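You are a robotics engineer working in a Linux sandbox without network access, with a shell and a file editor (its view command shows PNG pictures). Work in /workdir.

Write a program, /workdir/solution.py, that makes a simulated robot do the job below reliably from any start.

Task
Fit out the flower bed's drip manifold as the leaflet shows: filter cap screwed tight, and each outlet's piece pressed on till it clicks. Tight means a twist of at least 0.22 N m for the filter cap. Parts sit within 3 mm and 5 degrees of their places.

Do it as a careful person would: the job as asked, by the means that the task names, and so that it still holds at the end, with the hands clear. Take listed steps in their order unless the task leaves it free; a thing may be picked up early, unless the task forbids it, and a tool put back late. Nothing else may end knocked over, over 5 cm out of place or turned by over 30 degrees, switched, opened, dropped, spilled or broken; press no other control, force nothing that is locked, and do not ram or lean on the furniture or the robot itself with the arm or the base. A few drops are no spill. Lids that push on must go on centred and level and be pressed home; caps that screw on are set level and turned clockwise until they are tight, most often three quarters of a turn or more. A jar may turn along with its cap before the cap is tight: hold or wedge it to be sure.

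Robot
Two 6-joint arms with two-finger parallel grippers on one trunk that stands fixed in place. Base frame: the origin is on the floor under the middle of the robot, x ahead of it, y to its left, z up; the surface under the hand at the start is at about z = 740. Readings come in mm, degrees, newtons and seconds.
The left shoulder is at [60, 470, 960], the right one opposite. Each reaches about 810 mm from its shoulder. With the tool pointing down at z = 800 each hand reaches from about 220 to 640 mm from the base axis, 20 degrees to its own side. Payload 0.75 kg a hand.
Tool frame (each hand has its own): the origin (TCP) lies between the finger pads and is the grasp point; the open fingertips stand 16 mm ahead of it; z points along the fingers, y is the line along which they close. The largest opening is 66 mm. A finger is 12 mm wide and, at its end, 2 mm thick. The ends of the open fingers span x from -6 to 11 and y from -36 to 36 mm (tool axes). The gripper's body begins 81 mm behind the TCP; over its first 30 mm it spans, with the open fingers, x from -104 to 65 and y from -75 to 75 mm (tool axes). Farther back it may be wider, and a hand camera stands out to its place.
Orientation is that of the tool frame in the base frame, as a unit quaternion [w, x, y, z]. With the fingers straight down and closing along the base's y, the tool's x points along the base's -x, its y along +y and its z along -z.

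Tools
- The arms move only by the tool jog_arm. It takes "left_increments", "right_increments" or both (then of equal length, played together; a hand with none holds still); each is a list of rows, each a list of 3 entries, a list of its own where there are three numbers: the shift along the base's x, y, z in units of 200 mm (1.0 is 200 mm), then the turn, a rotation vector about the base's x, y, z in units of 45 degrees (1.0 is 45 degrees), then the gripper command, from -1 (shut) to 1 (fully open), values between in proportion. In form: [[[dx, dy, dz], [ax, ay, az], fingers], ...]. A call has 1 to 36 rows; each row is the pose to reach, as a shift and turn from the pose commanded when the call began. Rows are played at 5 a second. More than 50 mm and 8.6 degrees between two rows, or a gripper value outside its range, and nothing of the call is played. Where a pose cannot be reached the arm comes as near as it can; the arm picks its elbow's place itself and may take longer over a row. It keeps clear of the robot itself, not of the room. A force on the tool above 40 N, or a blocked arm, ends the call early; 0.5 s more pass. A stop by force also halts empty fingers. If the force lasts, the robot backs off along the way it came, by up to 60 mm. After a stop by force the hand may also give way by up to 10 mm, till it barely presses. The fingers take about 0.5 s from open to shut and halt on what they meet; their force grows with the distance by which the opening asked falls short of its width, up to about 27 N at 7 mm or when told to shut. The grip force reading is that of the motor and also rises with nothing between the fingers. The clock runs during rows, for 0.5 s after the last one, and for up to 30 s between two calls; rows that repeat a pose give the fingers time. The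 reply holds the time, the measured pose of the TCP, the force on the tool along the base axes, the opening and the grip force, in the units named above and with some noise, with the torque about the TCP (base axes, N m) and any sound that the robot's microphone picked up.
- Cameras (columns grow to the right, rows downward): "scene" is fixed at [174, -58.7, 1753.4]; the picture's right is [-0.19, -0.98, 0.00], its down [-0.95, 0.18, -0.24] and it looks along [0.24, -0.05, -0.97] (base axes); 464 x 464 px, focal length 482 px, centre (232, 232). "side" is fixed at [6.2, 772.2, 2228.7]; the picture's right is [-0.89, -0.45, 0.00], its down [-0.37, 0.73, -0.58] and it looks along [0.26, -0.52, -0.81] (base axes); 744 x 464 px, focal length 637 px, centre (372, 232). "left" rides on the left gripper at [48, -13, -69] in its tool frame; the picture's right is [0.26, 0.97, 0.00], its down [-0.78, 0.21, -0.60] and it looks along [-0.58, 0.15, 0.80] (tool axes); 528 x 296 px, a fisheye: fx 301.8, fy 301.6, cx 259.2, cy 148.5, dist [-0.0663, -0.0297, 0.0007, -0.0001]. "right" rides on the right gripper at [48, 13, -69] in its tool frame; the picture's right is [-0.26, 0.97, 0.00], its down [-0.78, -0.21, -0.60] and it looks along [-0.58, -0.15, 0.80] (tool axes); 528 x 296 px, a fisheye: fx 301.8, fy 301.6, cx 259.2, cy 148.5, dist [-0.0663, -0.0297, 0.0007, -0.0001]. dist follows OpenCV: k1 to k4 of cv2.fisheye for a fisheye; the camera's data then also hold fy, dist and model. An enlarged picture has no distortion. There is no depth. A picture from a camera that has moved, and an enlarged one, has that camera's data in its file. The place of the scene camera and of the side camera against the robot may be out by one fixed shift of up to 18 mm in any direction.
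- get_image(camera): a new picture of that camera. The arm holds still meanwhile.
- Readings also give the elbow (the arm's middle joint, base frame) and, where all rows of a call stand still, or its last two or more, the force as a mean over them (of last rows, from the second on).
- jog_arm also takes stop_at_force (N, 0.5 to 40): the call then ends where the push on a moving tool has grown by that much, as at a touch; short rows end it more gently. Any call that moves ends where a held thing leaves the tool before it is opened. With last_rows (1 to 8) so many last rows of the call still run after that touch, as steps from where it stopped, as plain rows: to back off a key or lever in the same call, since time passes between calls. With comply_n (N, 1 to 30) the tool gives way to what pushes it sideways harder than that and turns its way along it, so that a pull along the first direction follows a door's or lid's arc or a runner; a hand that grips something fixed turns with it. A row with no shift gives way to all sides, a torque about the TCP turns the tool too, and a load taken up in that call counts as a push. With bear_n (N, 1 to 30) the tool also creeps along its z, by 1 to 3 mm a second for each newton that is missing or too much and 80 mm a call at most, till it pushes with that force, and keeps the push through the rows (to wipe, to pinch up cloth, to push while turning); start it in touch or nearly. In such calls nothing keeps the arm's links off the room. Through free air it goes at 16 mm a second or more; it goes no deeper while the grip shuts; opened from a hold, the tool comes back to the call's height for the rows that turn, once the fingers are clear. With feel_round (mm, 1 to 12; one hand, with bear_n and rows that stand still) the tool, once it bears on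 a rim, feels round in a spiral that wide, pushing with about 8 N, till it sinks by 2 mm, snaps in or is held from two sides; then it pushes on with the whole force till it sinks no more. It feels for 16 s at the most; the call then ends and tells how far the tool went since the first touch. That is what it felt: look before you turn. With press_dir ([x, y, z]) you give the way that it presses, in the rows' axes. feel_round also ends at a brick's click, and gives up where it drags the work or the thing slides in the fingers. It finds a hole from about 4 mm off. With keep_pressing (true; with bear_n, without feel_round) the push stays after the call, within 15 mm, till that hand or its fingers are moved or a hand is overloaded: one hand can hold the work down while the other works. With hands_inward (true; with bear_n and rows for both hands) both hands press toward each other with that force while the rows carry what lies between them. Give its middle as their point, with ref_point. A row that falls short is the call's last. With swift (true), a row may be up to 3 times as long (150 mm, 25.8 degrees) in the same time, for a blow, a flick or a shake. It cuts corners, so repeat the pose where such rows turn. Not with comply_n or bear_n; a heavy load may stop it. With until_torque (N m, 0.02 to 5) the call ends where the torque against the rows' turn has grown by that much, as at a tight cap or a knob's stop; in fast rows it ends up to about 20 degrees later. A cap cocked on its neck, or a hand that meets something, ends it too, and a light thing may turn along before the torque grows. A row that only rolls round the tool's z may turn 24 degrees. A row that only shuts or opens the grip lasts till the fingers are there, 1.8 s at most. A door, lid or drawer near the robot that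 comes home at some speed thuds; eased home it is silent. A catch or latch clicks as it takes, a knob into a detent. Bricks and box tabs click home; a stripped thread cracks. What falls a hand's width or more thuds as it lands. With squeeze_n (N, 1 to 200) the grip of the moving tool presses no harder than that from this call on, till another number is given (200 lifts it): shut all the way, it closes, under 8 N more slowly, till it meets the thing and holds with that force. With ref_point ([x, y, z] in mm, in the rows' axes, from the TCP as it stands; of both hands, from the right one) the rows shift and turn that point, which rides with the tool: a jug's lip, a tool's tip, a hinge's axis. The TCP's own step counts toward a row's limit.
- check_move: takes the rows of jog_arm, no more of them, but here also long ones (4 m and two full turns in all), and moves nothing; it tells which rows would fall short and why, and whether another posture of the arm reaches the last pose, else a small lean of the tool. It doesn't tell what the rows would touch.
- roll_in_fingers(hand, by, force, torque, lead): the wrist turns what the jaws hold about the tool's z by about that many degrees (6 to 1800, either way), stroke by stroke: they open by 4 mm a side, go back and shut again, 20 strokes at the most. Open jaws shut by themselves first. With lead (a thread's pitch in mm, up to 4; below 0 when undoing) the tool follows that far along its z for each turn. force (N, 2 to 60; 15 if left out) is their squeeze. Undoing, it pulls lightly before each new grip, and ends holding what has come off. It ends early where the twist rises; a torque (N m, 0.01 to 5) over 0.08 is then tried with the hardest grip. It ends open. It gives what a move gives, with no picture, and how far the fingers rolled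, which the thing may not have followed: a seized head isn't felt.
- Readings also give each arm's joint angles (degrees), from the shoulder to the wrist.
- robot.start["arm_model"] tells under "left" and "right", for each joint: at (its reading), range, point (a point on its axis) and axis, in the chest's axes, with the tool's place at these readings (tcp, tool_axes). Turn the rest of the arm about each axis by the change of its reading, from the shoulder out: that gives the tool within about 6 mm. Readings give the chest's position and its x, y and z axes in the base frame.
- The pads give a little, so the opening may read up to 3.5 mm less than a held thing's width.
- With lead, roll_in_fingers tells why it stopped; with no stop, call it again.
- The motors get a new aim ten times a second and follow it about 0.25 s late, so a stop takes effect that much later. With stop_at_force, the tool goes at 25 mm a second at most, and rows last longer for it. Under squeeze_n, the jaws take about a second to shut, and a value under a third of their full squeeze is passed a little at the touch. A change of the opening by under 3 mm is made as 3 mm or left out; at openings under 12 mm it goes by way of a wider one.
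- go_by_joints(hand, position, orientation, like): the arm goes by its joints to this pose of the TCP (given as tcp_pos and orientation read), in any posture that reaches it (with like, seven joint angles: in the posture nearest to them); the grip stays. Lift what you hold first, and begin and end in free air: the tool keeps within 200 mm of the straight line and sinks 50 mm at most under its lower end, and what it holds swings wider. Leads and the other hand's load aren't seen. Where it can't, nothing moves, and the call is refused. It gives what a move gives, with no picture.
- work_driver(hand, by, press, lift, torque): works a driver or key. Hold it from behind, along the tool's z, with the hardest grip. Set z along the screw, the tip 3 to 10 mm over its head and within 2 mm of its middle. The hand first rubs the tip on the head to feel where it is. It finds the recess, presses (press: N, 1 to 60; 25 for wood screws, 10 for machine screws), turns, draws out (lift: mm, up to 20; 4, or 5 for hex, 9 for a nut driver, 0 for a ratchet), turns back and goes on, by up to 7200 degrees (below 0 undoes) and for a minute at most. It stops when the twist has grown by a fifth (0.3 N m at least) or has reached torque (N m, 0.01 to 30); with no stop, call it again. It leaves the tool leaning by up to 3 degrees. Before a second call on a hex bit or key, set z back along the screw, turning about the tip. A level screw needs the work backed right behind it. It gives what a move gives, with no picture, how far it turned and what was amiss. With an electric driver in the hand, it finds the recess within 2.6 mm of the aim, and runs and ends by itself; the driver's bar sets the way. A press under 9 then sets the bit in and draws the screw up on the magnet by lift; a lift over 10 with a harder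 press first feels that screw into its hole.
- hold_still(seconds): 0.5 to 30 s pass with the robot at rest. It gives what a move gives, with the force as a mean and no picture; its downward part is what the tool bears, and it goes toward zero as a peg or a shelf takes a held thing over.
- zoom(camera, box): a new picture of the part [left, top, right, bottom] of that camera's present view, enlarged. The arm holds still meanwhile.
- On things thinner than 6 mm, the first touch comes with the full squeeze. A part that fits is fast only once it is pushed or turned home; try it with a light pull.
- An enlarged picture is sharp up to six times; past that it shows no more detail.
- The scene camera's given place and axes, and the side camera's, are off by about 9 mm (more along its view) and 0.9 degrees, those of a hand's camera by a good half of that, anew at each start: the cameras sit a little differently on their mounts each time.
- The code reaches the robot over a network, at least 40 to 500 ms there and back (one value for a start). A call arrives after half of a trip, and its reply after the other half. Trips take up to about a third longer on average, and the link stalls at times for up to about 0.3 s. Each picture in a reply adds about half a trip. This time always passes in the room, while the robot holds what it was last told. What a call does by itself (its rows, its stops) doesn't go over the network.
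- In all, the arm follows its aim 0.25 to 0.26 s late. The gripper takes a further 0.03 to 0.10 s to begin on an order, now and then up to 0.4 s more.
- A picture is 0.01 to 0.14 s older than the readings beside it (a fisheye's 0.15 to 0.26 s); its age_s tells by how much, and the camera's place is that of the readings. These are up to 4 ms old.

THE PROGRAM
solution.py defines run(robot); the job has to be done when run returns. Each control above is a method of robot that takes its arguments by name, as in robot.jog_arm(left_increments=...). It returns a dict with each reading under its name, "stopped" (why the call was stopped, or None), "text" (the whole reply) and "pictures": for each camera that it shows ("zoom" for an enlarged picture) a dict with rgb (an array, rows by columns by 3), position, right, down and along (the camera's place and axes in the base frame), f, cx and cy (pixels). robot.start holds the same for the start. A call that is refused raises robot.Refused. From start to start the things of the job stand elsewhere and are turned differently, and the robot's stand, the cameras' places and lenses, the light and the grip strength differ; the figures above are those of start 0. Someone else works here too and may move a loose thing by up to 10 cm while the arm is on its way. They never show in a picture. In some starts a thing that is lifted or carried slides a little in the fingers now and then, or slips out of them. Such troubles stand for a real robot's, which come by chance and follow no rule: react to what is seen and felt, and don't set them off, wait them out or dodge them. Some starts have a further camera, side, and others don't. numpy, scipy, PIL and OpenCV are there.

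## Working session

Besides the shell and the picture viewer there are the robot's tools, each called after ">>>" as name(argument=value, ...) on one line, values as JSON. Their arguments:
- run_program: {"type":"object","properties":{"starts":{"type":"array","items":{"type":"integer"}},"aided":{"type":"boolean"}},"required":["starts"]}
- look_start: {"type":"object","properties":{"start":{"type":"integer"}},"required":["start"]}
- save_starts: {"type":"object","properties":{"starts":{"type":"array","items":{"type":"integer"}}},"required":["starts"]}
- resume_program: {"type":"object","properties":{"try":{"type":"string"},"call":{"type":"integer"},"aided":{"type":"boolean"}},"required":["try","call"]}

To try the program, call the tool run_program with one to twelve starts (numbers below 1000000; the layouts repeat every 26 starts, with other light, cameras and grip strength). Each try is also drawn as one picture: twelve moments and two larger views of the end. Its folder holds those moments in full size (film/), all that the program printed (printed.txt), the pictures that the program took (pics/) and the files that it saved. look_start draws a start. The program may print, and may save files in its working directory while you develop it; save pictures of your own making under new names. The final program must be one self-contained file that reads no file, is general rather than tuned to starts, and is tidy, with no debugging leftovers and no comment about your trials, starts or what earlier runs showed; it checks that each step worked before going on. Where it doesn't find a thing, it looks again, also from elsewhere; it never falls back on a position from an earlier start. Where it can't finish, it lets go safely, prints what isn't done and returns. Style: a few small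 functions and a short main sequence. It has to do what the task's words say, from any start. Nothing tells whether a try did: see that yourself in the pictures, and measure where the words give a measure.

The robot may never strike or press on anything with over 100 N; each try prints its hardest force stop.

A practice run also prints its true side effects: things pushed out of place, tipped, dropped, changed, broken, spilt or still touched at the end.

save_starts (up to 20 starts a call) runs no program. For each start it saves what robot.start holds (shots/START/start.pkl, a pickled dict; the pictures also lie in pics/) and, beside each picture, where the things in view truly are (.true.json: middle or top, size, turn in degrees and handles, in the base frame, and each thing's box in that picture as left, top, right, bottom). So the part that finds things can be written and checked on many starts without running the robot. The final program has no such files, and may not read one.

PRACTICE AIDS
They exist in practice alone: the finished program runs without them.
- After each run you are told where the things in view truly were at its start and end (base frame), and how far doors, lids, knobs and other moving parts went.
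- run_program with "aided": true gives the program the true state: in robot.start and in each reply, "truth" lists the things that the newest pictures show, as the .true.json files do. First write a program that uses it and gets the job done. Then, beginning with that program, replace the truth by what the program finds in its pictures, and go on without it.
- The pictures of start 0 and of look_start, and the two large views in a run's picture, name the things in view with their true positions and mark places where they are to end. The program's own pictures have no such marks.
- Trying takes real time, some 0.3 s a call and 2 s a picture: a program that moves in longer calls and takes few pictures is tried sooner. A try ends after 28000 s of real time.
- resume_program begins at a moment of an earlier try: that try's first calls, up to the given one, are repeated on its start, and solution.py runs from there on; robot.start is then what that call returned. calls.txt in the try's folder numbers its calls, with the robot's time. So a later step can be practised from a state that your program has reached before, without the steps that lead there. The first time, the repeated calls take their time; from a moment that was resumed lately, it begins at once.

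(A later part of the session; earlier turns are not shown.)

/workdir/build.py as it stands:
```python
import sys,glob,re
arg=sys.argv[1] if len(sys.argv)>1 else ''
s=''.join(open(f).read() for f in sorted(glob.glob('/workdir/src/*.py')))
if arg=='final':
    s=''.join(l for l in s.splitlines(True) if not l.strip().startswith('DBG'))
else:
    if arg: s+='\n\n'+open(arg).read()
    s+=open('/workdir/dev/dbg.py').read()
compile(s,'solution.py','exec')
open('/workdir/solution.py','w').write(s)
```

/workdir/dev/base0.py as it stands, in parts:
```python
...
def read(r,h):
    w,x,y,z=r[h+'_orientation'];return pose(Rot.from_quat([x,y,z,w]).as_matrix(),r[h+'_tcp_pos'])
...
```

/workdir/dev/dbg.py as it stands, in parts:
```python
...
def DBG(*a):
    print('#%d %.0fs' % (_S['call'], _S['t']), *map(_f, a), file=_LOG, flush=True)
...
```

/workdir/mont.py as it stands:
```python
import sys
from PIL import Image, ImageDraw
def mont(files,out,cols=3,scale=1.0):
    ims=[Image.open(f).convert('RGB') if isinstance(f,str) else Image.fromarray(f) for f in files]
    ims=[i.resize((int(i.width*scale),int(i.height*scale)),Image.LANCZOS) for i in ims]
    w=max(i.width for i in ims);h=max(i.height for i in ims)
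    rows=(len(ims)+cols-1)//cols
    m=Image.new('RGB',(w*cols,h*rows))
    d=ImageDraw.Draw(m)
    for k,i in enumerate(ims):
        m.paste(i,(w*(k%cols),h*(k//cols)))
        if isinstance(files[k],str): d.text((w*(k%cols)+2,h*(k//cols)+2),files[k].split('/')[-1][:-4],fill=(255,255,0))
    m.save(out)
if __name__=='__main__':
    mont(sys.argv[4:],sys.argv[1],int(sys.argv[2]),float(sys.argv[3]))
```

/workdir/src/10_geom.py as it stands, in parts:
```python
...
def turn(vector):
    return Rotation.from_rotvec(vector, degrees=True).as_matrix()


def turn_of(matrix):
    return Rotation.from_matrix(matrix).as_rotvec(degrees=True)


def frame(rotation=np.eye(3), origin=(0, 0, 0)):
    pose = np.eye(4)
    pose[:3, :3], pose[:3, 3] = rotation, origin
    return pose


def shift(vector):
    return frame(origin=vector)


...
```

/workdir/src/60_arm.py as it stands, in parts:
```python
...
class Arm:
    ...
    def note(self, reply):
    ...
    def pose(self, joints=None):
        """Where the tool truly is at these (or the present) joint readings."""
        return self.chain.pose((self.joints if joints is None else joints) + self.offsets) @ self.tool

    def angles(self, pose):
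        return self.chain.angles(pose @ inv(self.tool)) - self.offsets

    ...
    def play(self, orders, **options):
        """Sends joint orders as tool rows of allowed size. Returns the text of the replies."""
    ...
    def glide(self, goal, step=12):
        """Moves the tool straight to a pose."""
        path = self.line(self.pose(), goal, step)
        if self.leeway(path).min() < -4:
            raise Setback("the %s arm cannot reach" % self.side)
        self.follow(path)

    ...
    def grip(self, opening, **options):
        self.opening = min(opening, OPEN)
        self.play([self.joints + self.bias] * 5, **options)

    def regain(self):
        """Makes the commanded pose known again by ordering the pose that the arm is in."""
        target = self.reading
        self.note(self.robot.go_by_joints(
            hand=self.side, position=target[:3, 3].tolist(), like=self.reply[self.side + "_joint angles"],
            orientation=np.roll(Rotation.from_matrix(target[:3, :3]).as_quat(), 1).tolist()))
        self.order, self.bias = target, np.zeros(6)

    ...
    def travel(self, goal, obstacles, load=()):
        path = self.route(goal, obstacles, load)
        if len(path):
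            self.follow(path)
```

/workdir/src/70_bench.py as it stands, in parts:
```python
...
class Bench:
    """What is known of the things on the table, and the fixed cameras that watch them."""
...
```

```bash
cd /workdir && cat runs/008_start0/log.txt | cut -c1-230; grep -v "   mv" runs/008_start6/log.txt | grep -v recognise | cut -c1-260
```

```text
#1 1s regain [-0.3  0.  -3.4]
#2 2s regain [ 0.5 -0.2 -0.7]
#4 11s    mv l 36 [ 204.6  642.3 1020.6] err [ 0.1 -1.7 -2.6] miss [-0.11 -0.08 -0.44 -0.22  0.17  0.22] pull [-1.  -1.   1.   0.9 -1.  -1. ] bias [-0.06 -0.04 -0.22 -0.11  0.08  0.11] band [0.23 1.02 0.24 0.3  0.21 0.24]
#5 16s    mv r 20 [ 204.6 -642.3 1020.5] err [ 0.1  2.1 -2.3] miss [-0.26 -0.14 -0.35 -0.12 -0.08 -0.05] pull [-1. -1.  1.  1. -1. -1.] bias [-0.13 -0.07 -0.17 -0.06 -0.04 -0.02] band [0.27 1.03 0.26 0.32 0.27 0.31]
#7 16s furniture scene 0.67 [466.6  -71.09 757.96] -90.83 0.95 [ 694.04 -101.85  749.76] -1.83
#11 27s    mv l 37 [372.6 -40.4 873. ] err [ -2.3   3.8 -16.2] miss [-0.07 -1.37 -0.3   0.07 -0.23 -0.41] pull [ 1.  1. -1. -1. -1.  1.] bias [-0.09 -0.72 -0.37 -0.07 -0.03 -0.09] band [0.21 0.68 0.32 0.29 0.27 0.14]
#12 27s mount left 0.55 [ 49.12 -15.1  -71.2 ]
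#13 27s sighting left 0.69 507.02 [ 64.44  44.63  63.22 -21.23  58.03  55.54]
#14 34s    mv l 22 [448.  182.8 936.8] err [ 1.8  1.  -7.2] miss [ 0.07 -0.8  -0.1   0.25  0.62 -0.17] pull [-1. -1.  1.  1. -1. -1.] bias [-0.06 -1.12 -0.43  0.05  0.27 -0.18] band [0.19 0.87 0.29 0.35 0.11 0.19]
#15 34s mount left 0.97 [ 49.24 -14.91 -70.86]
#16 34s sighting left 0.70 791.24 [ 28.18  18.94  93.19  24.38  55.84 -66.63]
#17 38s    mv l 14 [515.   95.8 873. ] err [-2.4  0.5 -2.6] miss [-0.06  0.31 -1.11 -0.1   0.4   0.26] pull [ 1.  1. -1.  1.  1. -1.] bias [-0.09 -0.97 -0.98 -0.    0.47 -0.05] band [0.18 0.95 0.57 0.32 0.21 0.12]
#18 38s sighting left 0.62 656.22 [ 31.34  55.03  41.11  25.1   84.28 -91.34]
#19 44s    mv l 22 [351.8 140.  936.8] err [1.  0.3 1.5] miss [ 0.17 -0.02  0.41 -0.16 -0.59  0.48] pull [ 1. -1.  1. -1. -1.  1.] bias [-0.   -0.98 -0.78 -0.08  0.18  0.19] band [0.22 0.96 0.67 0.36 0.36 0.24]
#20 44s sighting left 0.62 468.94 [ 48.39   5.7  110.63   0.39  39.71  -2.16]
#21 48s    mv l 12 [297.6  49.8 936.8] err [ 1.3 -1.7  1.6] miss [-0.02 -0.19  0.53  0.23 -0.18 -0.15] pull [ 1.  1. -1. -1.  1.  1.] bias [-0.01 -1.08 -0.51  0.03  0.09  0.12] band [0.22 0.91 0.54 0.31 0.31 0.2 ]
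#22 48s sighting left 0.74 518.65 [ 68.74  18.39  92.67 -24.6   57.18  64.78]
#23 53s    mv l 15 [403.8  81.3 997. ] err [-0.3 -0.3 -0.5] miss [ 0.   -0.21  0.28 -0.12 -0.29 -0.12] pull [-1.  1. -1.  1.  1. -1.] bias [-0.01 -1.18 -0.37 -0.03 -0.06  0.06] band [0.22 0.86 0.47 0.28 0.24 0.23]
#24 53s sighting left 0.62 498.39 [48.61 34.67 51.02 -0.04 95.07 -1.44]
#25 56s    mv l 10 [369.8  -4.5 936.8] err [-0.3  1.3 -5.8] miss [-0.02 -0.43 -0.24  0.23  0.01 -0.08] pull [ 1.  -1.   1.  -1.  -1.  -0.8] bias [-0.02 -1.4  -0.49  0.08 -0.05  0.02] band [0.21 0.96 0.41 0.22 0.24 0.25]
#26 56s sighting left 0.69 781.31 [56.98 28.33 77.88 -0.39 50.11 -1.41]
#27 65s    mv l 33 [ 206.4  644.9 1021.7] err [-0.3 -1.6  5.8] miss [-0.07  1.4   0.05 -0.16 -0.   -0.36] pull [-1. -1.  1.  1.  1.  1.] bias [-0.05 -0.7  -0.47  0.   -0.05 -0.16] band [0.23 0.61 0.42 0.18 0.24 0.16]
#28 72s    mv r 30 [ 439.8 -120.7  907. ] err [ -0.9  -2.6 -13.8] miss [-0.03 -1.25 -0.5   0.45  0.35  0.19] pull [ 1.   1.  -1.  -1.  -1.  -0.8] bias [-0.15 -0.7  -0.42  0.17  0.14  0.07] band [0.26 0.72 0.39 0.21 0.18 0.27]
#29 72s mount right 0.81 [ 54.39  12.56 -62.05]
#30 72s sighting right 0.71 718.39 [42.63 36.74 67.09 -0.45 77.57 -0.19]
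#31 77s    mv r 17 [ 337.1 -267.2  936.8] err [ 0.9 -2.1 -0.5] miss [ 0.39  0.05 -0.15 -0.07  0.1  -0.08] pull [-1. -1.  1. -1. -1.  1.] bias [ 0.05 -0.67 -0.5   0.13  0.19  0.03] band [0.16 0.71 0.35 0.22 0.15 0.26]
#32 77s sighting right 0.69 533.16 [ 37.56 -11.59 131.43  -3.82  34.11   4.48]
#33 84s    mv r 23 [ 527.2 -331.8  936.8] err [-0.6 -0.1 -2.6] miss [ 0.   -0.   -0.5  -0.01  0.45  0.01] pull [-1.  1. -1.  1.  1. -1.] bias [ 0.05 -0.67 -0.75  0.12  0.42  0.04] band [0.16 0.71 0.48 0.22 0.27 0.25]
#34 84s sighting right 0.74 838.47 [   8.15   30.55   73.74   21.58   79.8  -101.46]
#35 92s    mv r 31 [ 306.5 -106.9  936.8] err [-1.  -0.1 -4.5] miss [-0.09 -0.55 -0.05 -0.06 -0.01 -0.24] pull [ 1. -1.  1. -1. -1.  1.] bias [ 0.   -0.95 -0.77  0.1   0.41 -0.08] band [0.14 0.85 0.46 0.23 0.27 0.19]
#36 92s sighting right 0.70 665.62 [ 67.19  11.55 104.06 -30.09  52.33  75.29]
#37 99s    mv r 26 [ 421.9 -329.5  936.8] err [1.6 0.5 1.1] miss [-0.09 -0.05  0.3   0.14  0.05  0.01] pull [-1. -1.  1.  1. -1. -1.] bias [-0.04 -0.97 -0.62  0.16  0.44 -0.07] band [0.16 0.86 0.54 0.27 0.26 0.19]
#38 99s sighting right 0.75 810.68 [ 12.01   3.22 114.47  23.99  51.56 -72.67]
#39 107s    mv r 33 [324.6  -3.2 936.8] err [-0.4 -0.2 -0.3] miss [ 0.   -0.21  0.35 -0.1  -0.43 -0.02] pull [ 1.  1. -1. -1.  1.  1.] bias [-0.04 -1.08 -0.45  0.11  0.22 -0.08] band [0.16 0.81 0.45 0.29 0.15 0.19]
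#40 107s sighting right 0.71 792.14 [ 71.59  41.46  54.4  -29.07  86.49 102.83]
#42 118s    mv r 40 [ 206.1 -634.2 1020.9] err [-0.1  1.7  2.9] miss [-0.14  0.74  0.02 -0.14 -0.19 -0.18] pull [-1. -1.  1.  1. -1. -1.] bias [-0.12 -0.71 -0.44  0.04  0.13 -0.17] band [0.2  0.62 0.45 0.26 0.2  0.23]
#42 118s calibrated [474.3 -86.9 740. ] -91.77 [([ 0.44, -0.02,  0.01,  0.02, -0.59,  1.53]), ([-1.94, -0.47,  0.48,  3.98,  1.33, -3.83])] [([-0.31, -0.06, -0.82]), ([-1.4 , -0.04, -0.5 ])] [0.79 0.65 0.93 1.91 0.44 0.57]
#43 118s camera scene 0.67
#44 118s camera side 0.74
#46 118s recognise [ 639.12 -354.26  760.  ] [(0.84, 'sprayer', ([0.9, 0.5, 0. ]))]
#47 118s recognise [533.54 207.36 760.  ] [(0.7, 'filter screen', ([0., 0., 1.]))]
#48 118s recognise [ 586.87 -145.91  760.  ] [(0.93, 'red dripper', ([-0.8,  0.5,  0. ]))]
#49 118s recognise [ 534.48 -322.17  760.  ] [(0.84, 'red dripper', ([0.5, 0.9, 0. ]))]
#50 118s recognise [352.85  91.39 760.  ] [(0.87, 'sealing ring', ([0., 0., 1.]))]
#51 118s recognise [ 424.51 -331.63  760.  ] [(0.73, 'green dripper', ([0.4, 0.9, 0. ]))]
#52 118s recognise [ 407.75 -422.64  760.  ] [(0.93, 'bubbler', ([ 1. , -0.3,  0. ]))]
#53 118s recognise [ 807.3  -353.35  760.  ] [(0.22, 'filter cap', ([ 1. , -0.3,  0. ]))]
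#54 118s recognise [637.2  240.28 760.  ] [(0.72, 'filter cap', ([0., 0., 1.]))]
#55 118s recognise [521.34 197.92 760.  ] [(0.06, 'filter cap', ([ 0., -1.,  0.]))]
#56 118s recognise [ 574.29 -428.23  760.  ] [(0.87, 'stopper', ([0., 0., 1.]))]
#57 118s PART scene sprayer [ 624.38 -366.07  750.38] [-4.62 -3.07  0.38] 87.20 26.86 (87, 129.0)
#57 118s PART scene filter screen [520.37 197.04 770.82] [ 0.37 -1.96 -0.18] 0.00 0.00 (0, -153.0)
#57 118s PART scene red dripper [ 587.86 -144.74  750.34] [-2.14 -2.74 -0.66] 90.00 147.58 (90, -32.0)
#57 118s PART scene red dripper [ 539.33 -322.39  750.42] [-4.67 -2.39 -0.58] 90.00 61.21 (90, -118.0)
#57 118s PART scene sealing ring [355.65  93.92 743.94] [-0.35 -1.08 -0.06] 0.00 0.00 (0, -132.0)
#57 118s PART scene green dripper [ 427.88 -331.65  750.46] [-4.12 -1.65 -0.54] 90.00 64.12 (90, -115.0)
#57 118s PART scene bubbler [ 408.77 -425.5   751.83] [-5.23 -1.5  -0.17] 89.92 -16.21 (90, 164.0)
#57 118s PART scene filter cap [635.98 238.81 761.34] [ 1.98 -2.19 -0.66] 0.00 0.00 (0, 153.0)
#57 118s PART scene stopper [ 578.23 -431.4   748.87] [-5.77 -2.4  -0.13] 0.00 0.00 (0, -140.0)
#59 118s recognise [ 611.92 -362.9   760.  ] [(0.89, 'sprayer', ([0.9, 0.5, 0. ]))]
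#60 118s recognise [533.15 182.71 760.  ] [(0.68, 'filter screen', ([0., 0., 1.]))]
#61 118s recognise [ 535.3  -318.34  760.  ] [(0.9, 'red dripper', ([0.5, 0.9, 0. ]))]
#62 118s recognise [ 586.93 -140.67  760.  ] [(0.87, 'red dripper', ([-0.8,  0.5,  0. ]))]
#63 118s recognise [352.75 101.13 760.  ] [(0.91, 'sealing ring', ([0., 0., 1.]))]
#64 118s recognise [ 424.29 -328.49  760.  ] [(0.84, 'green dripper', ([0.4, 0.9, 0. ]))]
#65 118s recognise [ 407.12 -418.26  760.  ] [(0.93, 'bubbler', ([ 1. , -0.3,  0. ]))]
#66 118s recognise [844.65  72.45 760.  ] [(0.26, 'filter cap', ([-1. ,  0.1,  0. ]))]
#67 118s recognise [637.39 235.28 760.  ] [(0.64, 'filter cap', ([0., 0., 1.]))]
#68 118s recognise [522.68 193.38 760.  ] [(0.07, 'filter cap', ([ 0.4, -0.9,  0. ]))]
#69 118s recognise [ 575.17 -427.82  760.  ] [(0.8, 'stopper', ([0., 0., 1.]))]
#71 118s recognise [750.16 610.53 760.  ] [(0.31, 'stopper', ([-0.2, -1. ,  0. ]))]
#71 118s PART side sprayer [ 624.95 -366.88  749.83] [-4.05 -3.88 -0.17] 87.20 27.14 (87, 129.0)
#71 118s PART side filter screen [520.31 196.87 770.89] [ 0.31 -2.13 -0.11] 0.00 0.00 (0, -153.0)
#71 118s PART side red dripper [ 539.59 -322.67  750.46] [-4.41 -2.67 -0.54] 90.00 61.39 (90, -118.0)
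#71 118s PART side red dripper [ 588.   -145.33  750.4 ] [-2.   -3.33 -0.6 ] 90.00 147.53 (90, -32.0)
#71 118s PART side sealing ring [355.63  93.89 743.98] [-0.37 -1.11 -0.02] 0.00 0.00 (0, -132.0)
#71 118s PART side green dripper [ 427.9  -332.08  750.41] [-4.1  -2.08 -0.59] 90.00 64.61 (90, -115.0)
#71 118s PART side bubbler [ 408.63 -425.5   752.1 ] [-5.37 -1.5   0.1 ] 89.92 -16.58 (90, 164.0)
#71 118s PART side filter cap [635.92 237.43 761.99] [ 1.92 -3.57 -0.01] 0.00 0.00 (0, 153.0)
#71 118s PART side stopper [ 578.67 -432.48  748.44] [-5.33 -3.48 -0.56] 0.00 0.00 (0, -140.0)
#71 118s real 107.68 cpu 24.50
#1 1s regain [ 0.2  0.4 -2.2]
#2 2s regain [ 0.  -0.1 -0.5]
#6 15s furniture scene 0.66 [496.64  11.42 736.5 ] 139.86 0.80 [722.41 135.17 734.72] 4.90
#10 24s mount left 0.99 [ 47.28 -15.24 -76.53]
#11 24s sighting left 0.77 886.34 [46.5  28.05 92.67 -0.06 36.01  0.48]
#13 30s sighting left 0.69 391.73 [ 74.88  37.77  61.77 -29.98  84.5   96.16]
#15 37s sighting left 0.64 597.82 [  19.91   36.17   61.34   17.71   83.21 -102.33]
#17 42s sighting left 0.74 871.95 [46.83 41.2  40.88 -6.57 97.57 -0.82]
#19 48s sighting left 0.62 566.88 [ 71.37   9.29 107.92 -32.69  51.62  71.42]
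#21 54s sighting left 0.64 700.14 [ 24.26   8.27 107.58  19.38  52.1  -72.64]
#24 69s mount right 0.66 [ 52.9   11.33 -72.7 ]
#25 69s sighting right 0.69 459.10 [47.98 53.05 36.98  0.59 91.84  0.45]
#27 74s sighting right 0.62 448.90 [ 46.42   8.45 107.69   4.05  38.98  -0.1 ]
#29 78s sighting right 0.72 531.71 [ 66.34  33.64  80.45 -19.45  50.03  60.64]
#31 84s sighting right 0.66 385.34 [ 27.19  34.86  78.58  26.93  51.57 -58.53]
#33 88s sighting right 0.65 302.20 [39.4  27.43 92.27  4.43 35.01  0.25]
#35 91s sighting right 0.60 608.03 [ 34.45  20.55  89.2   27.71  57.15 -64.17]
#36 99s calibrated [495.75   9.65 740.  ] 140.67 [([-2.31,  0.09, -0.51,  6.69,  2.16,  0.74]), ([ 1.07, -0.01,  0.17, -3.41,  0.51, -1.44])] [([-0.93,  0.3 , -0.38]), ([-0.62, -0.02,  0.34])] [0.84 0.92 0.65 1.55 0.91 0.65]
#37 99s camera scene 0.68
#38 99s camera side 0.68
#49 99s PART scene sprayer [ 583.81 -362.14  750.45] [-2.19 -2.14  0.45] 87.20 119.27 (87, -139.0)
#49 99s PART scene filter screen [384.07 257.54 770.95] [-2.93 -2.46 -0.05] 0.00 0.00 (0, 118.0)
#49 99s PART scene red dripper [ 572.12 -180.94  750.53] [-1.88 -2.94 -0.47] 90.00 -16.56 (90, 163.0)
#49 99s PART scene red dripper [ 504.94 -275.08  750.34] [-2.06 -3.08 -0.66] 90.00 -162.08 (90, 17.0)
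#49 99s PART scene sealing ring [589.86 215.63 744.09] [-3.14 -2.37  0.09] 0.00 0.00 (0, -44.0)
#49 99s PART scene green dripper [ 524.79 -356.31  750.32] [-2.21 -3.31 -0.68] 90.00 -3.52 (90, 176.0)
#49 99s PART scene bubbler [ 320.94 -358.87  752.04] [-2.06 -3.87  0.04] 89.92 144.06 (90, -36.0)
#49 99s PART scene filter cap [481.11 261.42 762.12] [-2.89 -2.58  0.12] 0.00 0.00 (0, 52.0)
#49 99s PART scene stopper [ 630.69 -191.5   748.68] [-3.31 -2.5  -0.32] 180.00 0.00 (0, -164.0)
#62 99s PART side sprayer [ 582.66 -363.15  750.48] [-3.34 -3.15  0.48] 87.20 119.01 (87, -139.0)
#62 99s PART side sealing ring [590.94 214.12 743.49] [-2.06 -3.88 -0.51] 0.00 0.00 (0, -44.0)
#62 99s PART side red dripper [ 571.93 -180.39  750.48] [-2.07 -2.39 -0.52] 90.00 -17.13 (90, 163.0)
#62 99s PART side red dripper [ 503.96 -274.33  750.58] [-3.04 -2.33 -0.42] 90.00 -162.83 (90, 17.0)
#62 99s PART side green dripper [ 523.63 -355.97  750.73] [-3.37 -2.97 -0.27] 90.00 -3.60 (90, 176.0)
#62 99s PART side bubbler [ 318.44 -357.07  752.36] [-4.56 -2.07  0.36] 89.92 143.84 (90, -36.0)
#62 99s PART side filter cap [482.9  261.95 760.92] [-1.1  -2.05 -1.08] 0.00 0.00 (0, 52.0)
#62 99s PART side stopper [ 632.01 -191.73  748.48] [-1.99 -2.73 -0.52] 0.00 0.00 (0, -164.0)
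#62 99s real 92.60 cpu 22.93
```

```bash
cd /workdir && cat >> dev/off.py <<'E'
def recs(d):
    f=open(d+'/rec.pkl','rb');out=[]
    while True:
        try: out.append(pickle.load(f))
        except EOFError: return out
def startof(s): return pickle.load(open(f'/workdir/shots/{s%26}/start.pkl','rb'))
class Fake:
    def __init__(s,n): s.start=startof(n)
E
cat > /tmp/k.py <<'E'
exec(open('/workdir/dev/off.py').read())
for s in (0,6):
    b=Bench(Fake(s));R=[x for n,c,x in recs(f'runs/008_start{s}') if n=='note']
    for arm in b.arms:
        D=[];T=[]
        for h,t,o,r,F,M,w,st in R:
            if h!=arm.side or o is None or t<3: continue
            q=arm.chain.angles(r);qc=arm.chain.angles(o)
            P=arm.chain.pose(q+np.eye(6)*.01)
            J=np.c_[(P[:,:3,3]-r[:3,3])/1000/np.radians(.01),turn_of(P[:,:3,:3]@r[:3,:3].T)/.01]
            T.append(J@np.r_[F,M]);D.append(qc-q)
        D=np.array(D);T=np.array(T)
        print(s,arm.side)
        for j in range(6):
            a=np.polyfit(D[:,j],T[:,j],1);print('  ',j,np.round(a,3).tolist(),(T[:,j]-np.polyval(a,D[:,j])).std().round(3),T[:,j].std().round(3), D[:,j], T[:,j])
E
python3 /tmp/k.py
```

```text
0 left
   0 [-1.826, -0.328] 0.91 1.009 [-0.41 -0.31  0.17  0.1  -0.23  0.08  0.26  0.2  -0.23  0.19 -0.3 ] [ 0.17  0.27 -1.28 -1.45 -0.32  2.06 -0.48 -1.7   0.21 -0.62  0.4 ]
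   1 [0.606, 1.428] 0.982 1.105 [-1.1  -1.08 -0.15 -0.39 -2.2   0.06 -1.94 -0.22 -0.38 -2.46 -0.96] [-0.18 -0.06  1.12  1.01  1.12  3.51  0.27  0.47  2.09  0.37 -0.58]
   2 [-7.449, -3.641] 1.872 4.629 [-0.01 -0.09 -1.13 -0.77 -0.16 -1.82 -0.   -0.92 -0.77 -0.14 -0.04] [-3.84 -3.3   5.13  5.29 -3.01  6.69 -4.15  4.46  5.18 -4.8  -4.02]
   3 [-0.169, 0.154] 0.231 0.237 [ 0.09  0.09 -0.5  -0.34  0.46  0.3  -0.49 -0.22  0.21 -0.08  0.14] [ 0.23  0.36  0.36  0.36  0.23 -0.34 -0.06  0.34  0.01 -0.12  0.39]
   4 [3.656, 0.387] 3.134 3.362 [-0.13 -0.08 -0.1  -0.36  0.32  0.78 -0.32  0.35  0.11 -0.29  0.19] [-2.07 -1.77  4.09  4.27 -2.72  5.65 -2.3   2.72  3.96 -3.32 -2.55]
   5 [0.047, 0.034] 0.018 0.022 [-0.02 -0.08  0.21 -0.05 -0.4  -0.11  0.56  0.28 -0.21 -0.21 -0.09] [ 0.02  0.01  0.06  0.02 -0.01  0.05  0.05  0.05  0.05  0.04  0.02]
0 right
   0 [-1.409, -0.213] 0.921 0.993 [-0.46  0.1  -0.02 -0.11  0.11 -0.23  0.12 -0.66 -0.35] [ 0.4  -0.41  0.5   1.54  0.27 -0.64 -2.26  0.47  0.3 ]
   1 [0.635, 1.259] 0.633 0.757 [-1.14 -0.29 -1.37  0.04 -1.93 -1.84 -0.32 -1.21 -1.15] [-0.18  1.37  0.19  1.13  0.82  0.59  2.03 -0.29 -0.19]
   2 [-8.17, -3.961] 1.292 4.075 [ 0.   -0.94 -0.18 -1.35 -0.32 -0.01 -0.81 -0.06  0.02] [-4.04  4.72 -3.79  5.13 -2.19 -3.24  5.31 -3.99 -3.82]
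   3 [-0.176, 0.139] 0.321 0.324 [ 0.23  0.07 -0.11  0.34 -0.15  0.47 -0.21  0.44  0.27] [ 0.52 -0.01  0.09 -0.52 -0.22  0.2   0.6   0.17  0.18]
   4 [5.22, -0.606] 2.18 2.701 [-0.33  0.05  0.06  0.8   0.14  0.2   0.27 -0.19 -0.11] [-1.89  3.62 -1.89  3.35 -1.63 -2.58  4.12 -1.86 -2.12]
   5 [-0.004, 0.011] 0.018 0.018 [-0.35 -0.08  0.27 -0.21  0.06 -0.26  0.1  -0.72 -0.45] [ 0.03  0.03 -0.01  0.01  0.04 -0.01  0.01  0.02 -0.  ]
6 left
   0 [-2.895, 0.108] 0.775 0.93 [-0.29  0.09  0.25 -0.07  0.22  0.15 -0.14  0.12] [ 0.24  0.12 -2.14  0.44 -0.65  0.93  0.88  0.11]
   1 [0.641, 1.743] 1.523 1.573 [-1.26 -0.35 -0.33 -0.56 -0.4  -1.98 -1.68 -1.34] [-0.38  0.78  2.3  -0.29  3.7   0.28  3.08 -0.58]
   2 [-10.223, -3.792] 1.553 4.668 [ 0.01 -0.5  -0.92 -0.45 -1.13 -0.12 -0.75  0.17] [-4.82  4.53  6.41  0.59  6.31 -4.71  3.6  -4.57]
   3 [-0.255, 0.084] 0.414 0.423 [ 0.17  0.48 -0.26  0.43 -0.22 -0.4   0.45 -0.08] [ 0.2  -0.04  0.96 -0.02  0.17 -0.6  -0.3   0.16]
   4 [3.087, 0.57] 2.906 2.989 [ 0.03 -0.42  0.25 -0.    0.44  0.05  0.06  0.09] [-2.38  2.83  4.56  0.91  4.93 -2.8   0.88 -2.81]
   5 [-0.007, -0.021] 0.025 0.025 [-0.21 -0.16  0.33  0.05  0.25  0.25 -0.29  0.52] [-0.01 -0.03 -0.03 -0.01 -0.06  0.03 -0.03 -0.04]
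6 right
   0 [-2.086, -0.123] 0.418 0.613 [-0.38  0.14 -0.13  0.19 -0.09  0.26 -0.12 -0.28] [ 0.28 -0.42  0.1  -0.94  0.98 -0.79  0.49  0.17]
   1 [-0.482, 0.304] 1.342 1.421 [-1.18 -0.43 -2.24 -0.09 -0.3  -2.83 -2.34 -1.16] [-0.29  1.55  0.41  1.2  -0.29  0.92  4.26 -0.23]
   2 [-5.764, -2.635] 2.09 4.333 [ 0.03 -0.47  0.33 -1.05 -1.03  0.44 -1.34  0.21] [-4.77  4.23 -5.1   5.75  1.33 -4.8   3.13 -4.29]
   3 [-0.766, 0.006] 0.256 0.312 [ 0.11 -0.14  0.14 -0.3   0.22 -0.4   0.29 -0.05] [ 0.21 -0.1  -0.    0.48 -0.02  0.05 -0.67  0.2 ]
   4 [3.5, 0.036] 2.514 2.762 [-0.01 -0.13 -0.68  0.09  0.09 -0.47  0.42  0.09] [-2.34  4.07 -2.91  3.49  1.38 -2.93  0.25 -2.86]
   5 [0.142, -0.02] 0.051 0.057 [-0.21 -0.12 -0.03  0.05  0.07  0.43 -0.02  0.1 ] [ 0.02 -0.   -0.12  0.03 -0.05  0.08 -0.05 -0.03]
```

```bash
cd /workdir && cat > /tmp/k.py <<'E'
exec(open('/workdir/dev/off.py').read())
for s in (0,6):
    b=Bench(Fake(s));R=[x for n,c,x in recs(f'runs/008_start{s}') if n=='note']
    for arm in b.arms:
        A=[];B=[];AM=[];BM=[];W=[];D=[];JJ=[]
        for h,t,o,r,F,M,w,st in R:
            if h!=arm.side or o is None or t<3: continue
            q=arm.chain.angles(r);qc=arm.chain.angles(o)
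            P=arm.chain.pose(q+np.eye(6)*.01)
            J=np.c_[(P[:,:3,3]-r[:3,3])/1000/np.radians(.01),turn_of(P[:,:3,:3]@r[:3,:3].T)/.01]
            JJ.append(J);W.append(np.r_[F,M]);D.append(q-qc)
        JJ,W,D=map(np.array,(JJ,W,D))
        print(s,arm.side)
        for sc in (3,5,7,10,14,20):
            T=np.einsum('nij,nj->ni',JJ,W*[1,1,1,sc,sc,sc])
            print(sc,[(round(np.polyfit(D[:,j],T[:,j],1)[0],2).item(),round(np.corrcoef(D[:,j],T[:,j])[0,1],2).item()) for j in range(6)])
print(W,D)
E
python3 /tmp/k.py
```

```text
0 left
3 [(1.87, 0.46), (-0.38, -0.28), (7.17, 0.9), (0.44, 0.48), (-1.91, -0.19), (-0.14, -0.54)]
5 [(1.91, 0.48), (-0.16, -0.09), (6.9, 0.86), (0.71, 0.55), (-0.16, -0.02), (-0.24, -0.54)]
7 [(1.95, 0.49), (0.07, 0.03), (6.62, 0.81), (0.98, 0.55), (1.58, 0.14), (-0.33, -0.54)]
10 [(2.01, 0.47), (0.41, 0.12), (6.21, 0.71), (1.38, 0.54), (4.2, 0.33), (-0.47, -0.54)]
14 [(2.1, 0.42), (0.86, 0.18), (5.66, 0.58), (1.92, 0.53), (7.7, 0.5), (-0.66, -0.54)]
20 [(2.22, 0.34), (1.53, 0.22), (4.83, 0.4), (2.72, 0.52), (12.94, 0.63), (-0.94, -0.54)]
0 right
3 [(1.3, 0.38), (-0.44, -0.41), (7.59, 0.94), (0.76, 0.4), (-3.44, -0.41), (0.01, 0.07)]
5 [(1.19, 0.38), (-0.24, -0.14), (7.01, 0.9), (1.35, 0.51), (-1.67, -0.2), (0.02, 0.07)]
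7 [(1.08, 0.37), (-0.04, -0.01), (6.43, 0.83), (1.93, 0.56), (0.11, 0.01), (0.03, 0.07)]
10 [(0.92, 0.32), (0.26, 0.07), (5.55, 0.69), (2.81, 0.6), (2.77, 0.25), (0.04, 0.07)]
14 [(0.7, 0.23), (0.66, 0.11), (4.39, 0.47), (3.99, 0.63), (6.32, 0.44), (0.06, 0.07)]
20 [(0.37, 0.09), (1.26, 0.14), (2.65, 0.22), (5.75, 0.65), (11.65, 0.57), (0.09, 0.07)]
6 left
3 [(2.64, 0.6), (-0.76, -0.33), (9.93, 0.94), (0.78, 0.5), (-1.73, -0.13), (0.02, 0.07)]
5 [(2.38, 0.65), (-0.87, -0.36), (9.63, 0.91), (1.31, 0.66), (-0.37, -0.03), (0.03, 0.07)]
7 [(2.12, 0.65), (-0.99, -0.35), (9.33, 0.88), (1.84, 0.75), (0.99, 0.07), (0.05, 0.07)]
10 [(1.74, 0.52), (-1.16, -0.3), (8.88, 0.8), (2.63, 0.81), (3.03, 0.19), (0.07, 0.07)]
14 [(1.22, 0.26), (-1.39, -0.25), (8.29, 0.68), (3.69, 0.86), (5.75, 0.29), (0.1, 0.07)]
20 [(0.45, 0.06), (-1.74, -0.21), (7.39, 0.5), (5.28, 0.88), (9.83, 0.37), (0.14, 0.07)]
6 right
3 [(2.01, 0.66), (0.69, 0.56), (5.26, 0.88), (1.5, 0.79), (-2.13, -0.28), (-0.43, -0.44)]
5 [(1.93, 0.56), (0.91, 0.67), (4.76, 0.86), (2.23, 0.86), (-0.75, -0.1), (-0.71, -0.44)]
7 [(1.86, 0.47), (1.12, 0.65), (4.26, 0.81), (2.97, 0.89), (0.62, 0.08), (-0.99, -0.44)]
10 [(1.74, 0.35), (1.44, 0.57), (3.51, 0.69), (4.07, 0.91), (2.68, 0.3), (-1.42, -0.44)]
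14 [(1.59, 0.25), (1.86, 0.49), (2.5, 0.45), (5.53, 0.92), (5.43, 0.45), (-1.99, -0.44)]
20 [(1.36, 0.16), (2.49, 0.44), (1.0, 0.14), (7.74, 0.92), (9.55, 0.55), (-2.84, -0.44)]
[[  9.7   -9.5    6.4    0.25   0.26  -0.02]
 [-13.6  -16.3   -0.5    0.16  -0.06   0.  ]
 [ 12.7   13.8   -1.1   -0.32   0.22   0.12]
 [ -8.2  -18.7    0.6    0.34   0.     0.1 ]
 [ -5.3   -1.9    2.    -0.18   0.29   0.18]
 [ 16.5   12.1   -4.4   -0.15   0.39  -0.01]
 [ -1.7    0.1   -9.2    0.04  -0.36  -0.13]
 [  8.7   -9.4    3.5   -0.16  -0.26   0.03]] [[ 0.38  1.18 -0.03 -0.11  0.01  0.21]
 [-0.14  0.43  0.47  0.14  0.13  0.12]
 [ 0.13  2.24 -0.33 -0.14  0.68  0.03]
 [-0.19  0.09  1.05  0.3  -0.09 -0.05]
 [ 0.09  0.3   1.03 -0.22 -0.09 -0.07]
 [-0.26  2.83 -0.44  0.4   0.47 -0.43]
 [ 0.12  2.34  1.34 -0.29 -0.42  0.02]
 [ 0.28  1.16 -0.21  0.05 -0.09 -0.1 ]]
```

```bash
cd /workdir
cat > dev/m_k.py <<'E'
def run(robot):
    bench = Bench(robot)
    arm = bench.arms[0]
    arm.regain()
    def rep(tag):
        r = arm.reply
        DBG(tag, 'cmd', arm.order[:3, 3], 'at', arm.reading[:3, 3], 'dq', arm.chain.angles(arm.order) - arm.joints, 'F', r.get('left_mean force'), 'M', r['left_moment'], r['stopped'])
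    for pos, tilt in (((420, 480), 0), ((640, 480), 50)):
        top = frame(turn((180 - tilt) * Y), (*pos, 790))
        arm.travel(top, [])
        arm.grip(20)
        arm.glide(shift(-28 * Z) @ top)
        for d in (30, 33, 36, 39, 42, 46, 50, 55, 60, 66, 72, 80):
            try:
                arm.play([arm.angles(shift(-d * Z) @ top) + arm.bias] * 4)
            except Setback as e:
                rep('stop'); break
            rep(d)
        arm.note(robot.jog_arm(left_increments=[[[0, 0, 0], [0, 0, 0], -0.4]] * 3)); rep('still')
        arm.note(robot.jog_arm(left_increments=[[[0, 0, 0.2], [0, 0, 0], -0.4]] * 3)); rep('up40')
        arm.regain(); rep('regain')
        arm.glide(top); arm.glide(shift(-28 * Z) @ top); rep('ready')
        arm.play([arm.chain.angles(arm.order)] * 25, bear_n=15, press_dir=[0, 0, -1]); rep('bear')
        arm.note(robot.jog_arm(left_increments=[[[0, 0, 0], [0, 0, 0], -0.4]] * 3)); rep('still')
        arm.note(robot.jog_arm(left_increments=[[[0, 0, 0.2], [0, 0, 0], -0.4]] * 3)); rep('up40')
        arm.regain(); rep('regain')
        arm.glide(top)
E
python3 build.py dev/m_k.py
```

```text
(no output)
```

>>> run_program(starts=[0], aided=true)

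```text
start 0: the program ran to its end; ended at 74 s after 44 calls; force stops 2, the hardest at 45 N; side effects: none; picture: runs/009_start0/film.png
truly, at the start (base frame, mm): drip manifold middle [477.0, -85.0, 781.0], turned -91.0 degrees; filter screen middle [520.0, 199.0, 771.0], turned -153.0 degrees; sealing ring middle [356.0, 95.0, 744.0], turned -132.0 degrees; filter cap middle [634.0, 241.0, 762.0], turned 153.0 degrees; dripper middle [590.0, -142.0, 751.0], turned -32.0 degrees; sprayer middle [629.0, -363.0, 750.0], turned 129.0 degrees; dripper middle [432.0, -330.0, 751.0], turned -115.0 degrees; bubbler middle [414.0, -424.0, 752.0], turned 164.0 degrees; dripper middle [544.0, -320.0, 751.0], turned -118.0 degrees; stopper middle [584.0, -429.0, 749.0], turned -140.0 degrees
truly, at the end (base frame, mm): drip manifold middle [477.0, -85.0, 781.0], turned -91.0 degrees; filter screen middle [520.0, 199.0, 771.0], turned -153.0 degrees; sealing ring middle [356.0, 95.0, 744.0], turned -132.0 degrees; filter cap middle [634.0, 241.0, 762.0], turned 153.0 degrees; dripper middle [590.0, -142.0, 751.0], turned -32.0 degrees; sprayer middle [629.0, -363.0, 750.0], turned 129.0 degrees; dripper middle [432.0, -330.0, 751.0], turned -115.0 degrees; bubbler middle [414.0, -424.0, 752.0], turned 164.0 degrees; dripper middle [544.0, -320.0, 751.0], turned -118.0 degrees; stopper middle [584.0, -429.0, 749.0], turned -140.0 degrees
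```

```bash
cd /workdir && grep -v "   mv" runs/009_start0/log.txt | cut -c1-400
```

```text
#5 11s 30 cmd [423.56 479.84 766.44] at [417.4 480.6 756.6] dq [ 0.15 -1.57  0.   -0.   -0.22  0.43] F [0.13, 0.11, -4.61] M [0.06, -0.37, -0.14] None
#6 13s 33 cmd [423.62 479.85 763.44] at [417.6 480.5 756.8] dq [ 0.13 -1.08  0.05 -0.   -0.75  0.42] F [-0.52, 0.26, -0.17] M [0.04, 0.42, -0.12] None
#7 14s 36 cmd [423.67 479.85 760.44] at [419.7 480.4 756.6] dq [ 0.05 -0.63  0.06  0.16 -0.63  0.2 ] F [0.7, 0.0, 2.79] M [0.09, 0.42, -0.1] None
#8 16s 39 cmd [423.72 479.86 757.44] at [420.7 480.5 756.2] dq [ 0.07 -0.19 -0.    0.14 -0.66  0.12] F [-4.28, 0.63, 6.82] M [0.02, 0.39, 0.01] None
#9 17s 42 cmd [423.78 479.86 754.44] at [420.8 480.6 756.1] dq [ 0.09  0.27  0.    0.14 -1.13  0.14] F [-7.54, 1.1, 16.0] M [0.09, 0.56, 0.03] None
#10 19s 46 cmd [423.85 479.87 750.44] at [421.  480.7 755.9] dq [ 0.1   0.87  0.01  0.14 -1.74  0.15] F [-11.99, 0.63, 27.59] M [0.07, 0.81, 0.06] None
#11 20s 50 cmd [423.92 479.88 746.43] at [421.1 480.8 755.8] dq [ 0.12  1.54 -0.1   0.14 -2.18  0.18] F [-16.12, 0.52, 35.58] M [0.11, 1.01, 0.04] None
#12 22s TEXT left ['stops so far: 1, the hardest at 45 N', 'stopped in row 2 (left hand): the force on the tool passed its limit at 45 N (the readings are from after the stop); the commanded pose is now the measured one']
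#12 22s stop cmd [424.01 479.89 741.43] at [420.7 480.6 756.1] dq [ 0.15  2.42 -0.18 -0.06 -3.1   0.37] F None M [0.17, -0.2, -0.02] stopped in row 2 (left hand): the force on the tool passed its limit at 45 N (the readings are from after the stop); the commanded pose is now the measured one
#13 23s TEXT left ['stops so far: 1, the hardest at 45 N']
#13 23s still cmd [424.01 479.89 741.43] at [420.7 480.5 756.2] dq [ 0.13  2.43 -0.18 -0.06 -3.12  0.35] F [-3.53, -0.62, 2.53] M [0.09, -0.22, -0.01] None
#14 24s TEXT left ['stops so far: 1, the hardest at 45 N']
#14 24s up40 cmd [424.01 479.89 741.43] at [415.6 480.3 786.4] dq [ 0.17  7.15 -0.03 -0.13 -9.36  0.54] F [-2.23, -0.87, -8.75] M [0.04, -0.41, 0.0] None
#15 25s TEXT left ['stops so far: 1, the hardest at 45 N']
#15 25s regain cmd [415.6 480.3 786.4] at [415.3 480.6 785.6] dq [ 0.04 -0.19  0.11  0.01 -0.15  0.03] F None M [0.0, -0.02, 0.01] None
#16 26s TEXT left ['stops so far: 1, the hardest at 45 N']
#17 28s TEXT left ['stops so far: 1, the hardest at 45 N']
#17 28s ready cmd [417.43 480.86 756.66] at [414.9 479.9 756. ] dq [-0.14 -0.05 -0.12  0.01 -0.41 -0.18] F None M [0.04, 0.43, 0.09] None
#18 33s TEXT left ['stops so far: 1, the hardest at 45 N']
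#18 33s bear cmd [417.43 480.86 756.66] at [415.1 480.  755.8] dq [-0.12 -0.06 -0.17 -0.   -0.24 -0.27] F [-5.91, -0.75, 20.31] M [0.1, 0.53, 0.02] None
#19 35s TEXT left ['stops so far: 1, the hardest at 45 N']
#19 35s still cmd [417.43 480.86 756.66] at [415.1 480.  755.8] dq [-0.12 -0.06 -0.17 -0.   -0.24 -0.27] F [-3.83, -0.54, 20.28] M [0.06, 0.47, 0.03] None
#20 36s TEXT left ['stops so far: 1, the hardest at 45 N']
#20 36s up40 cmd [417.43 480.86 756.66] at [408.5 479.8 779.6] dq [-0.15  3.71 -0.2   0.1  -5.7  -0.39] F [1.4, -0.77, -8.8] M [-0.02, -0.38, 0.05] None
#21 37s TEXT left ['stops so far: 1, the hardest at 45 N']
#21 37s regain cmd [408.5 479.8 779.6] at [408.  479.8 779.1] dq [-0.   -0.12  0.06  0.01 -0.17  0.1 ] F None M [0.01, 0.1, 0.02] None
#22 38s TEXT left ['stops so far: 1, the hardest at 45 N']
#23 46s TEXT left ['stops so far: 1, the hardest at 45 N']
#24 47s TEXT left ['stops so far: 1, the hardest at 45 N']
#25 49s TEXT left ['stops so far: 1, the hardest at 45 N']
#26 50s TEXT left ['stops so far: 1, the hardest at 45 N']
#27 52s TEXT left ['stops so far: 1, the hardest at 45 N']
#27 52s 30 cmd [645.62 480.97 772.86] at [639.  479.2 759.9] dq [-0.06 -0.96 -0.44  1.23  0.24 -2.8 ] F [-6.43, -0.56, 2.15] M [0.01, -0.1, 0.04] None
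#28 53s TEXT left ['stops so far: 1, the hardest at 45 N']
#28 53s 33 cmd [645.68 480.98 769.85] at [639.5 479.1 760.3] dq [-0.07 -0.53 -0.59  1.18  0.26 -2.76] F [-8.6, 0.41, 5.96] M [0.09, 0.35, -0.03] None
#29 55s TEXT left ['stops so far: 1, the hardest at 45 N']
#29 55s 36 cmd [645.74 480.98 766.85] at [640.2 478.8 759.9] dq [-0.12 -0.21 -0.53  1.16  0.64 -2.78] F [-12.44, 0.92, 8.9] M [0.08, 0.43, -0.02] None
#30 56s TEXT left ['stops so far: 1, the hardest at 45 N']
#30 56s 39 cmd [645.8  480.99 763.84] at [641.3 479.  759.8] dq [-0.11  0.03 -0.62  0.86  0.28 -2.59] F [-16.05, 0.68, 12.63] M [0.1, 0.53, 0.06] None
#31 58s TEXT left ['stops so far: 1, the hardest at 45 N']
#31 58s 42 cmd [645.86 481.   760.84] at [642.4 478.9 759.6] dq [-0.06  0.3  -0.59  1.6   0.31 -3.22] F [-19.8, 0.26, 15.83] M [0.19, 0.51, 0.08] None
#32 59s TEXT left ['stops so far: 1, the hardest at 45 N']
#32 59s 46 cmd [645.95 481.01 756.83] at [643.1 478.7 759.3] dq [-0.09  0.75 -0.72  1.51  0.38 -3.15] F [-23.17, -0.23, 19.43] M [0.23, 0.59, 0.12] None
#33 61s TEXT left ['stops so far: 1, the hardest at 45 N']
#33 61s 50 cmd [646.03 481.01 752.82] at [644.2 479.1 759.2] dq [-0.08  1.16 -0.85  1.08  0.2  -2.69] F [-28.41, -0.27, 23.99] M [0.27, 0.66, 0.18] None
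#34 62s TEXT left ['stops so far: 2, the hardest at 45 N', 'stopped in row 2 (left hand): the force on the tool passed its limit at 40 N (the readings are from after the stop); the commanded pose is now the measured one']
#34 62s stop cmd [646.13 481.03 747.81] at [645.6 479.2 759.4] dq [-0.12  1.75 -0.96  0.62  0.27 -2.23] F None M [0.07, -0.2, -0.01] stopped in row 2 (left hand): the force on the tool passed its limit at 40 N (the readings are from after the stop); the commanded pose is now the measured one
#35 63s TEXT left ['stops so far: 2, the hardest at 45 N']
#35 63s still cmd [646.13 481.03 747.81] at [645.5 479.1 759.5] dq [-0.13  1.77 -1.    0.59  0.27 -2.21] F [-0.15, 0.89, -0.02] M [0.09, -0.21, -0.01] None
#36 64s TEXT left ['stops so far: 2, the hardest at 45 N']
#36 64s up40 cmd [646.13 481.03 747.81] at [644.5 479.2 786.7] dq [-0.17  6.15 -1.78  1.38  4.98 -3.02] F [12.71, -0.29, -11.01] M [-0.04, -0.38, 0.0] None
#37 65s TEXT left ['stops so far: 2, the hardest at 45 N']
#37 65s regain cmd [644.5 479.2 786.7] at [643.2 478.7 784.3] dq [ 0.01 -0.16 -0.15  0.72 -0.07 -0.64] F None M [0.02, -0.23, -0.07] None
#38 66s TEXT left ['stops so far: 2, the hardest at 45 N']
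#39 68s TEXT left ['stops so far: 2, the hardest at 45 N']
#39 68s ready cmd [641.94 481.5  759.72] at [638.6 480.4 759.6] dq [-0.02  0.45 -0.59  1.13  0.46 -2.08] F None M [0.16, 0.6, 0.1] None
#40 69s TEXT left ['left hand out of reach, approached as far as the arm can: row 1 (row 1: joint 4, 6 at its end (1 is at the shoulder); short by 0.0 mm and 0.0 degrees)', 'stops so far: 2, the hardest at 45 N']
#40 69s bear cmd [641.94 481.5  759.72] at [638.9 480.4 759.6] dq [-0.02  0.41 -0.51  1.14  0.51 -2.09] F None M [0.17, 0.46, 0.04] None
#41 70s TEXT left ['stops so far: 2, the hardest at 45 N']
#41 70s still cmd [641.94 481.5  759.72] at [639.1 480.2 759.6] dq [-0.04  0.38 -0.51  1.01  0.37 -1.98] F [-19.28, 0.42, 16.0] M [0.18, 0.47, 0.06] None
#42 71s TEXT left ['stops so far: 2, the hardest at 45 N']
#42 71s up40 cmd [641.94 481.5  759.72] at [635.5 481.6 774.5] dq [-0.06  3.25 -1.21  0.26  4.21 -0.59] F [12.96, 1.16, -10.73] M [0.0, -0.39, -0.06] None
#43 72s TEXT left ['stops so far: 2, the hardest at 45 N']
#43 72s regain cmd [635.5 481.6 774.5] at [633.9 480.2 770.8] dq [ 0.02 -0.31 -0.03  2.5   0.14 -2.88] F None M [-0.02, 0.4, 0.05] None
#44 74s TEXT left ['stops so far: 2, the hardest at 45 N']
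#44 74s real 30.02 cpu 0.59
```

```bash
cd /workdir && cat > /tmp/k.py <<'E'
exec(open('/workdir/dev/off.py').read())
b=Bench(Fake(0));arm=b.arms[0]
for n,c,x in recs('runs/009_start0'):
    if n=='note' and (5<=c<=11 or 27<=c<=33):
        h,t,o,r,F,M,w,st=x
        q=arm.chain.angles(r);qc=arm.chain.angles(o)
        P=arm.chain.pose(q+np.eye(6)*.01)
        J=np.c_[(P[:,:3,3]-r[:3,3])/1000/np.radians(.01),turn_of(P[:,:3,:3]@r[:3,:3].T)/.01]
        tip=r[:3,:3]@[5,0,16]/1000
        print(c,q,q-qc,J@np.r_[F,np.cross(tip,F)])
E
python3 /tmp/k.py
```

```text
5 [ -1.75  26.59 118.23   0.15  35.99  -2.1 ] [-0.15  1.57 -0.    0.    0.22 -0.43] [-0.04  1.59  0.7  -0.01 -0.07 -0.  ]
6 [ -1.73  26.58 118.18   0.15  36.05  -2.08] [-0.13  1.08 -0.05  0.    0.75 -0.42] [-0.1   0.17  0.26 -0.04  0.11 -0.  ]
7 [ -1.65  26.62 118.16  -0.01  35.45  -1.87] [-0.05  0.63 -0.06 -0.16  0.63 -0.2 ] [ 0.01 -1.14 -0.79  0.   -0.13 -0.  ]
8 [ -1.67  26.66 118.21   0.01  35.02  -1.79] [-0.07  0.19  0.   -0.14  0.66 -0.12] [-0.27 -1.49  0.82 -0.1   0.95 -0.  ]
9 [ -1.68  26.68 118.18   0.01  35.02  -1.8 ] [-0.09 -0.27 -0.   -0.14  1.13 -0.14] [-0.47 -4.05  0.77 -0.17  1.69 -0.01]
10 [ -1.7   26.74 118.13   0.01  35.01  -1.82] [-0.1  -0.87 -0.01 -0.14  1.74 -0.15] [-0.35 -7.2   0.88 -0.13  2.71 -0.  ]
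11 [ -1.72  26.72 118.2    0.01  34.85  -1.84] [-0.12 -1.54  0.1  -0.14  2.18 -0.18] [-0.36 -9.14  1.44 -0.13  3.62 -0.  ]
27 [  -1.34   44.31  100.14  174.91   14.3  -175.07] [ 0.06  0.96  0.44 -1.23 -0.24  2.8 ] [ 0.27  0.11  1.77 -0.04 -0.56  0.  ]
28 [  -1.33   44.35  100.15  175.04   14.6  -175.19] [ 0.07  0.53  0.59 -1.18 -0.26  2.76] [-0.32 -1.67  1.32  0.01 -0.26 -0.  ]
29 [  -1.29   44.49   99.95  175.15   14.53 -175.27] [ 0.12  0.21  0.53 -1.16 -0.64  2.78] [-0.65 -2.59  1.8   0.04 -0.34 -0.  ]
30 [  -1.29   44.71   99.89  175.53   15.2  -175.53] [ 0.11 -0.03  0.62 -0.86 -0.28  2.59] [-0.54 -4.03  1.92  0.03 -0.2  -0.  ]
31 [  -1.34   44.9    99.71  174.87   15.48 -174.99] [ 0.06 -0.3   0.59 -1.6  -0.31  3.22] [-0.33 -5.13  2.27  0.   -0.18 -0.  ]
32 [  -1.32   45.07   99.62  175.05   15.82 -175.14] [ 0.09 -0.75  0.72 -1.51 -0.38  3.15] [-0.06 -6.54  2.34 -0.02 -0.02  0.  ]
33 [  -1.32   45.29   99.53  175.57   16.4  -175.7 ] [ 0.08 -1.16  0.85 -1.08 -0.2   2.69] [-0.09 -8.15  2.77 -0.02  0.06  0.  ]
```

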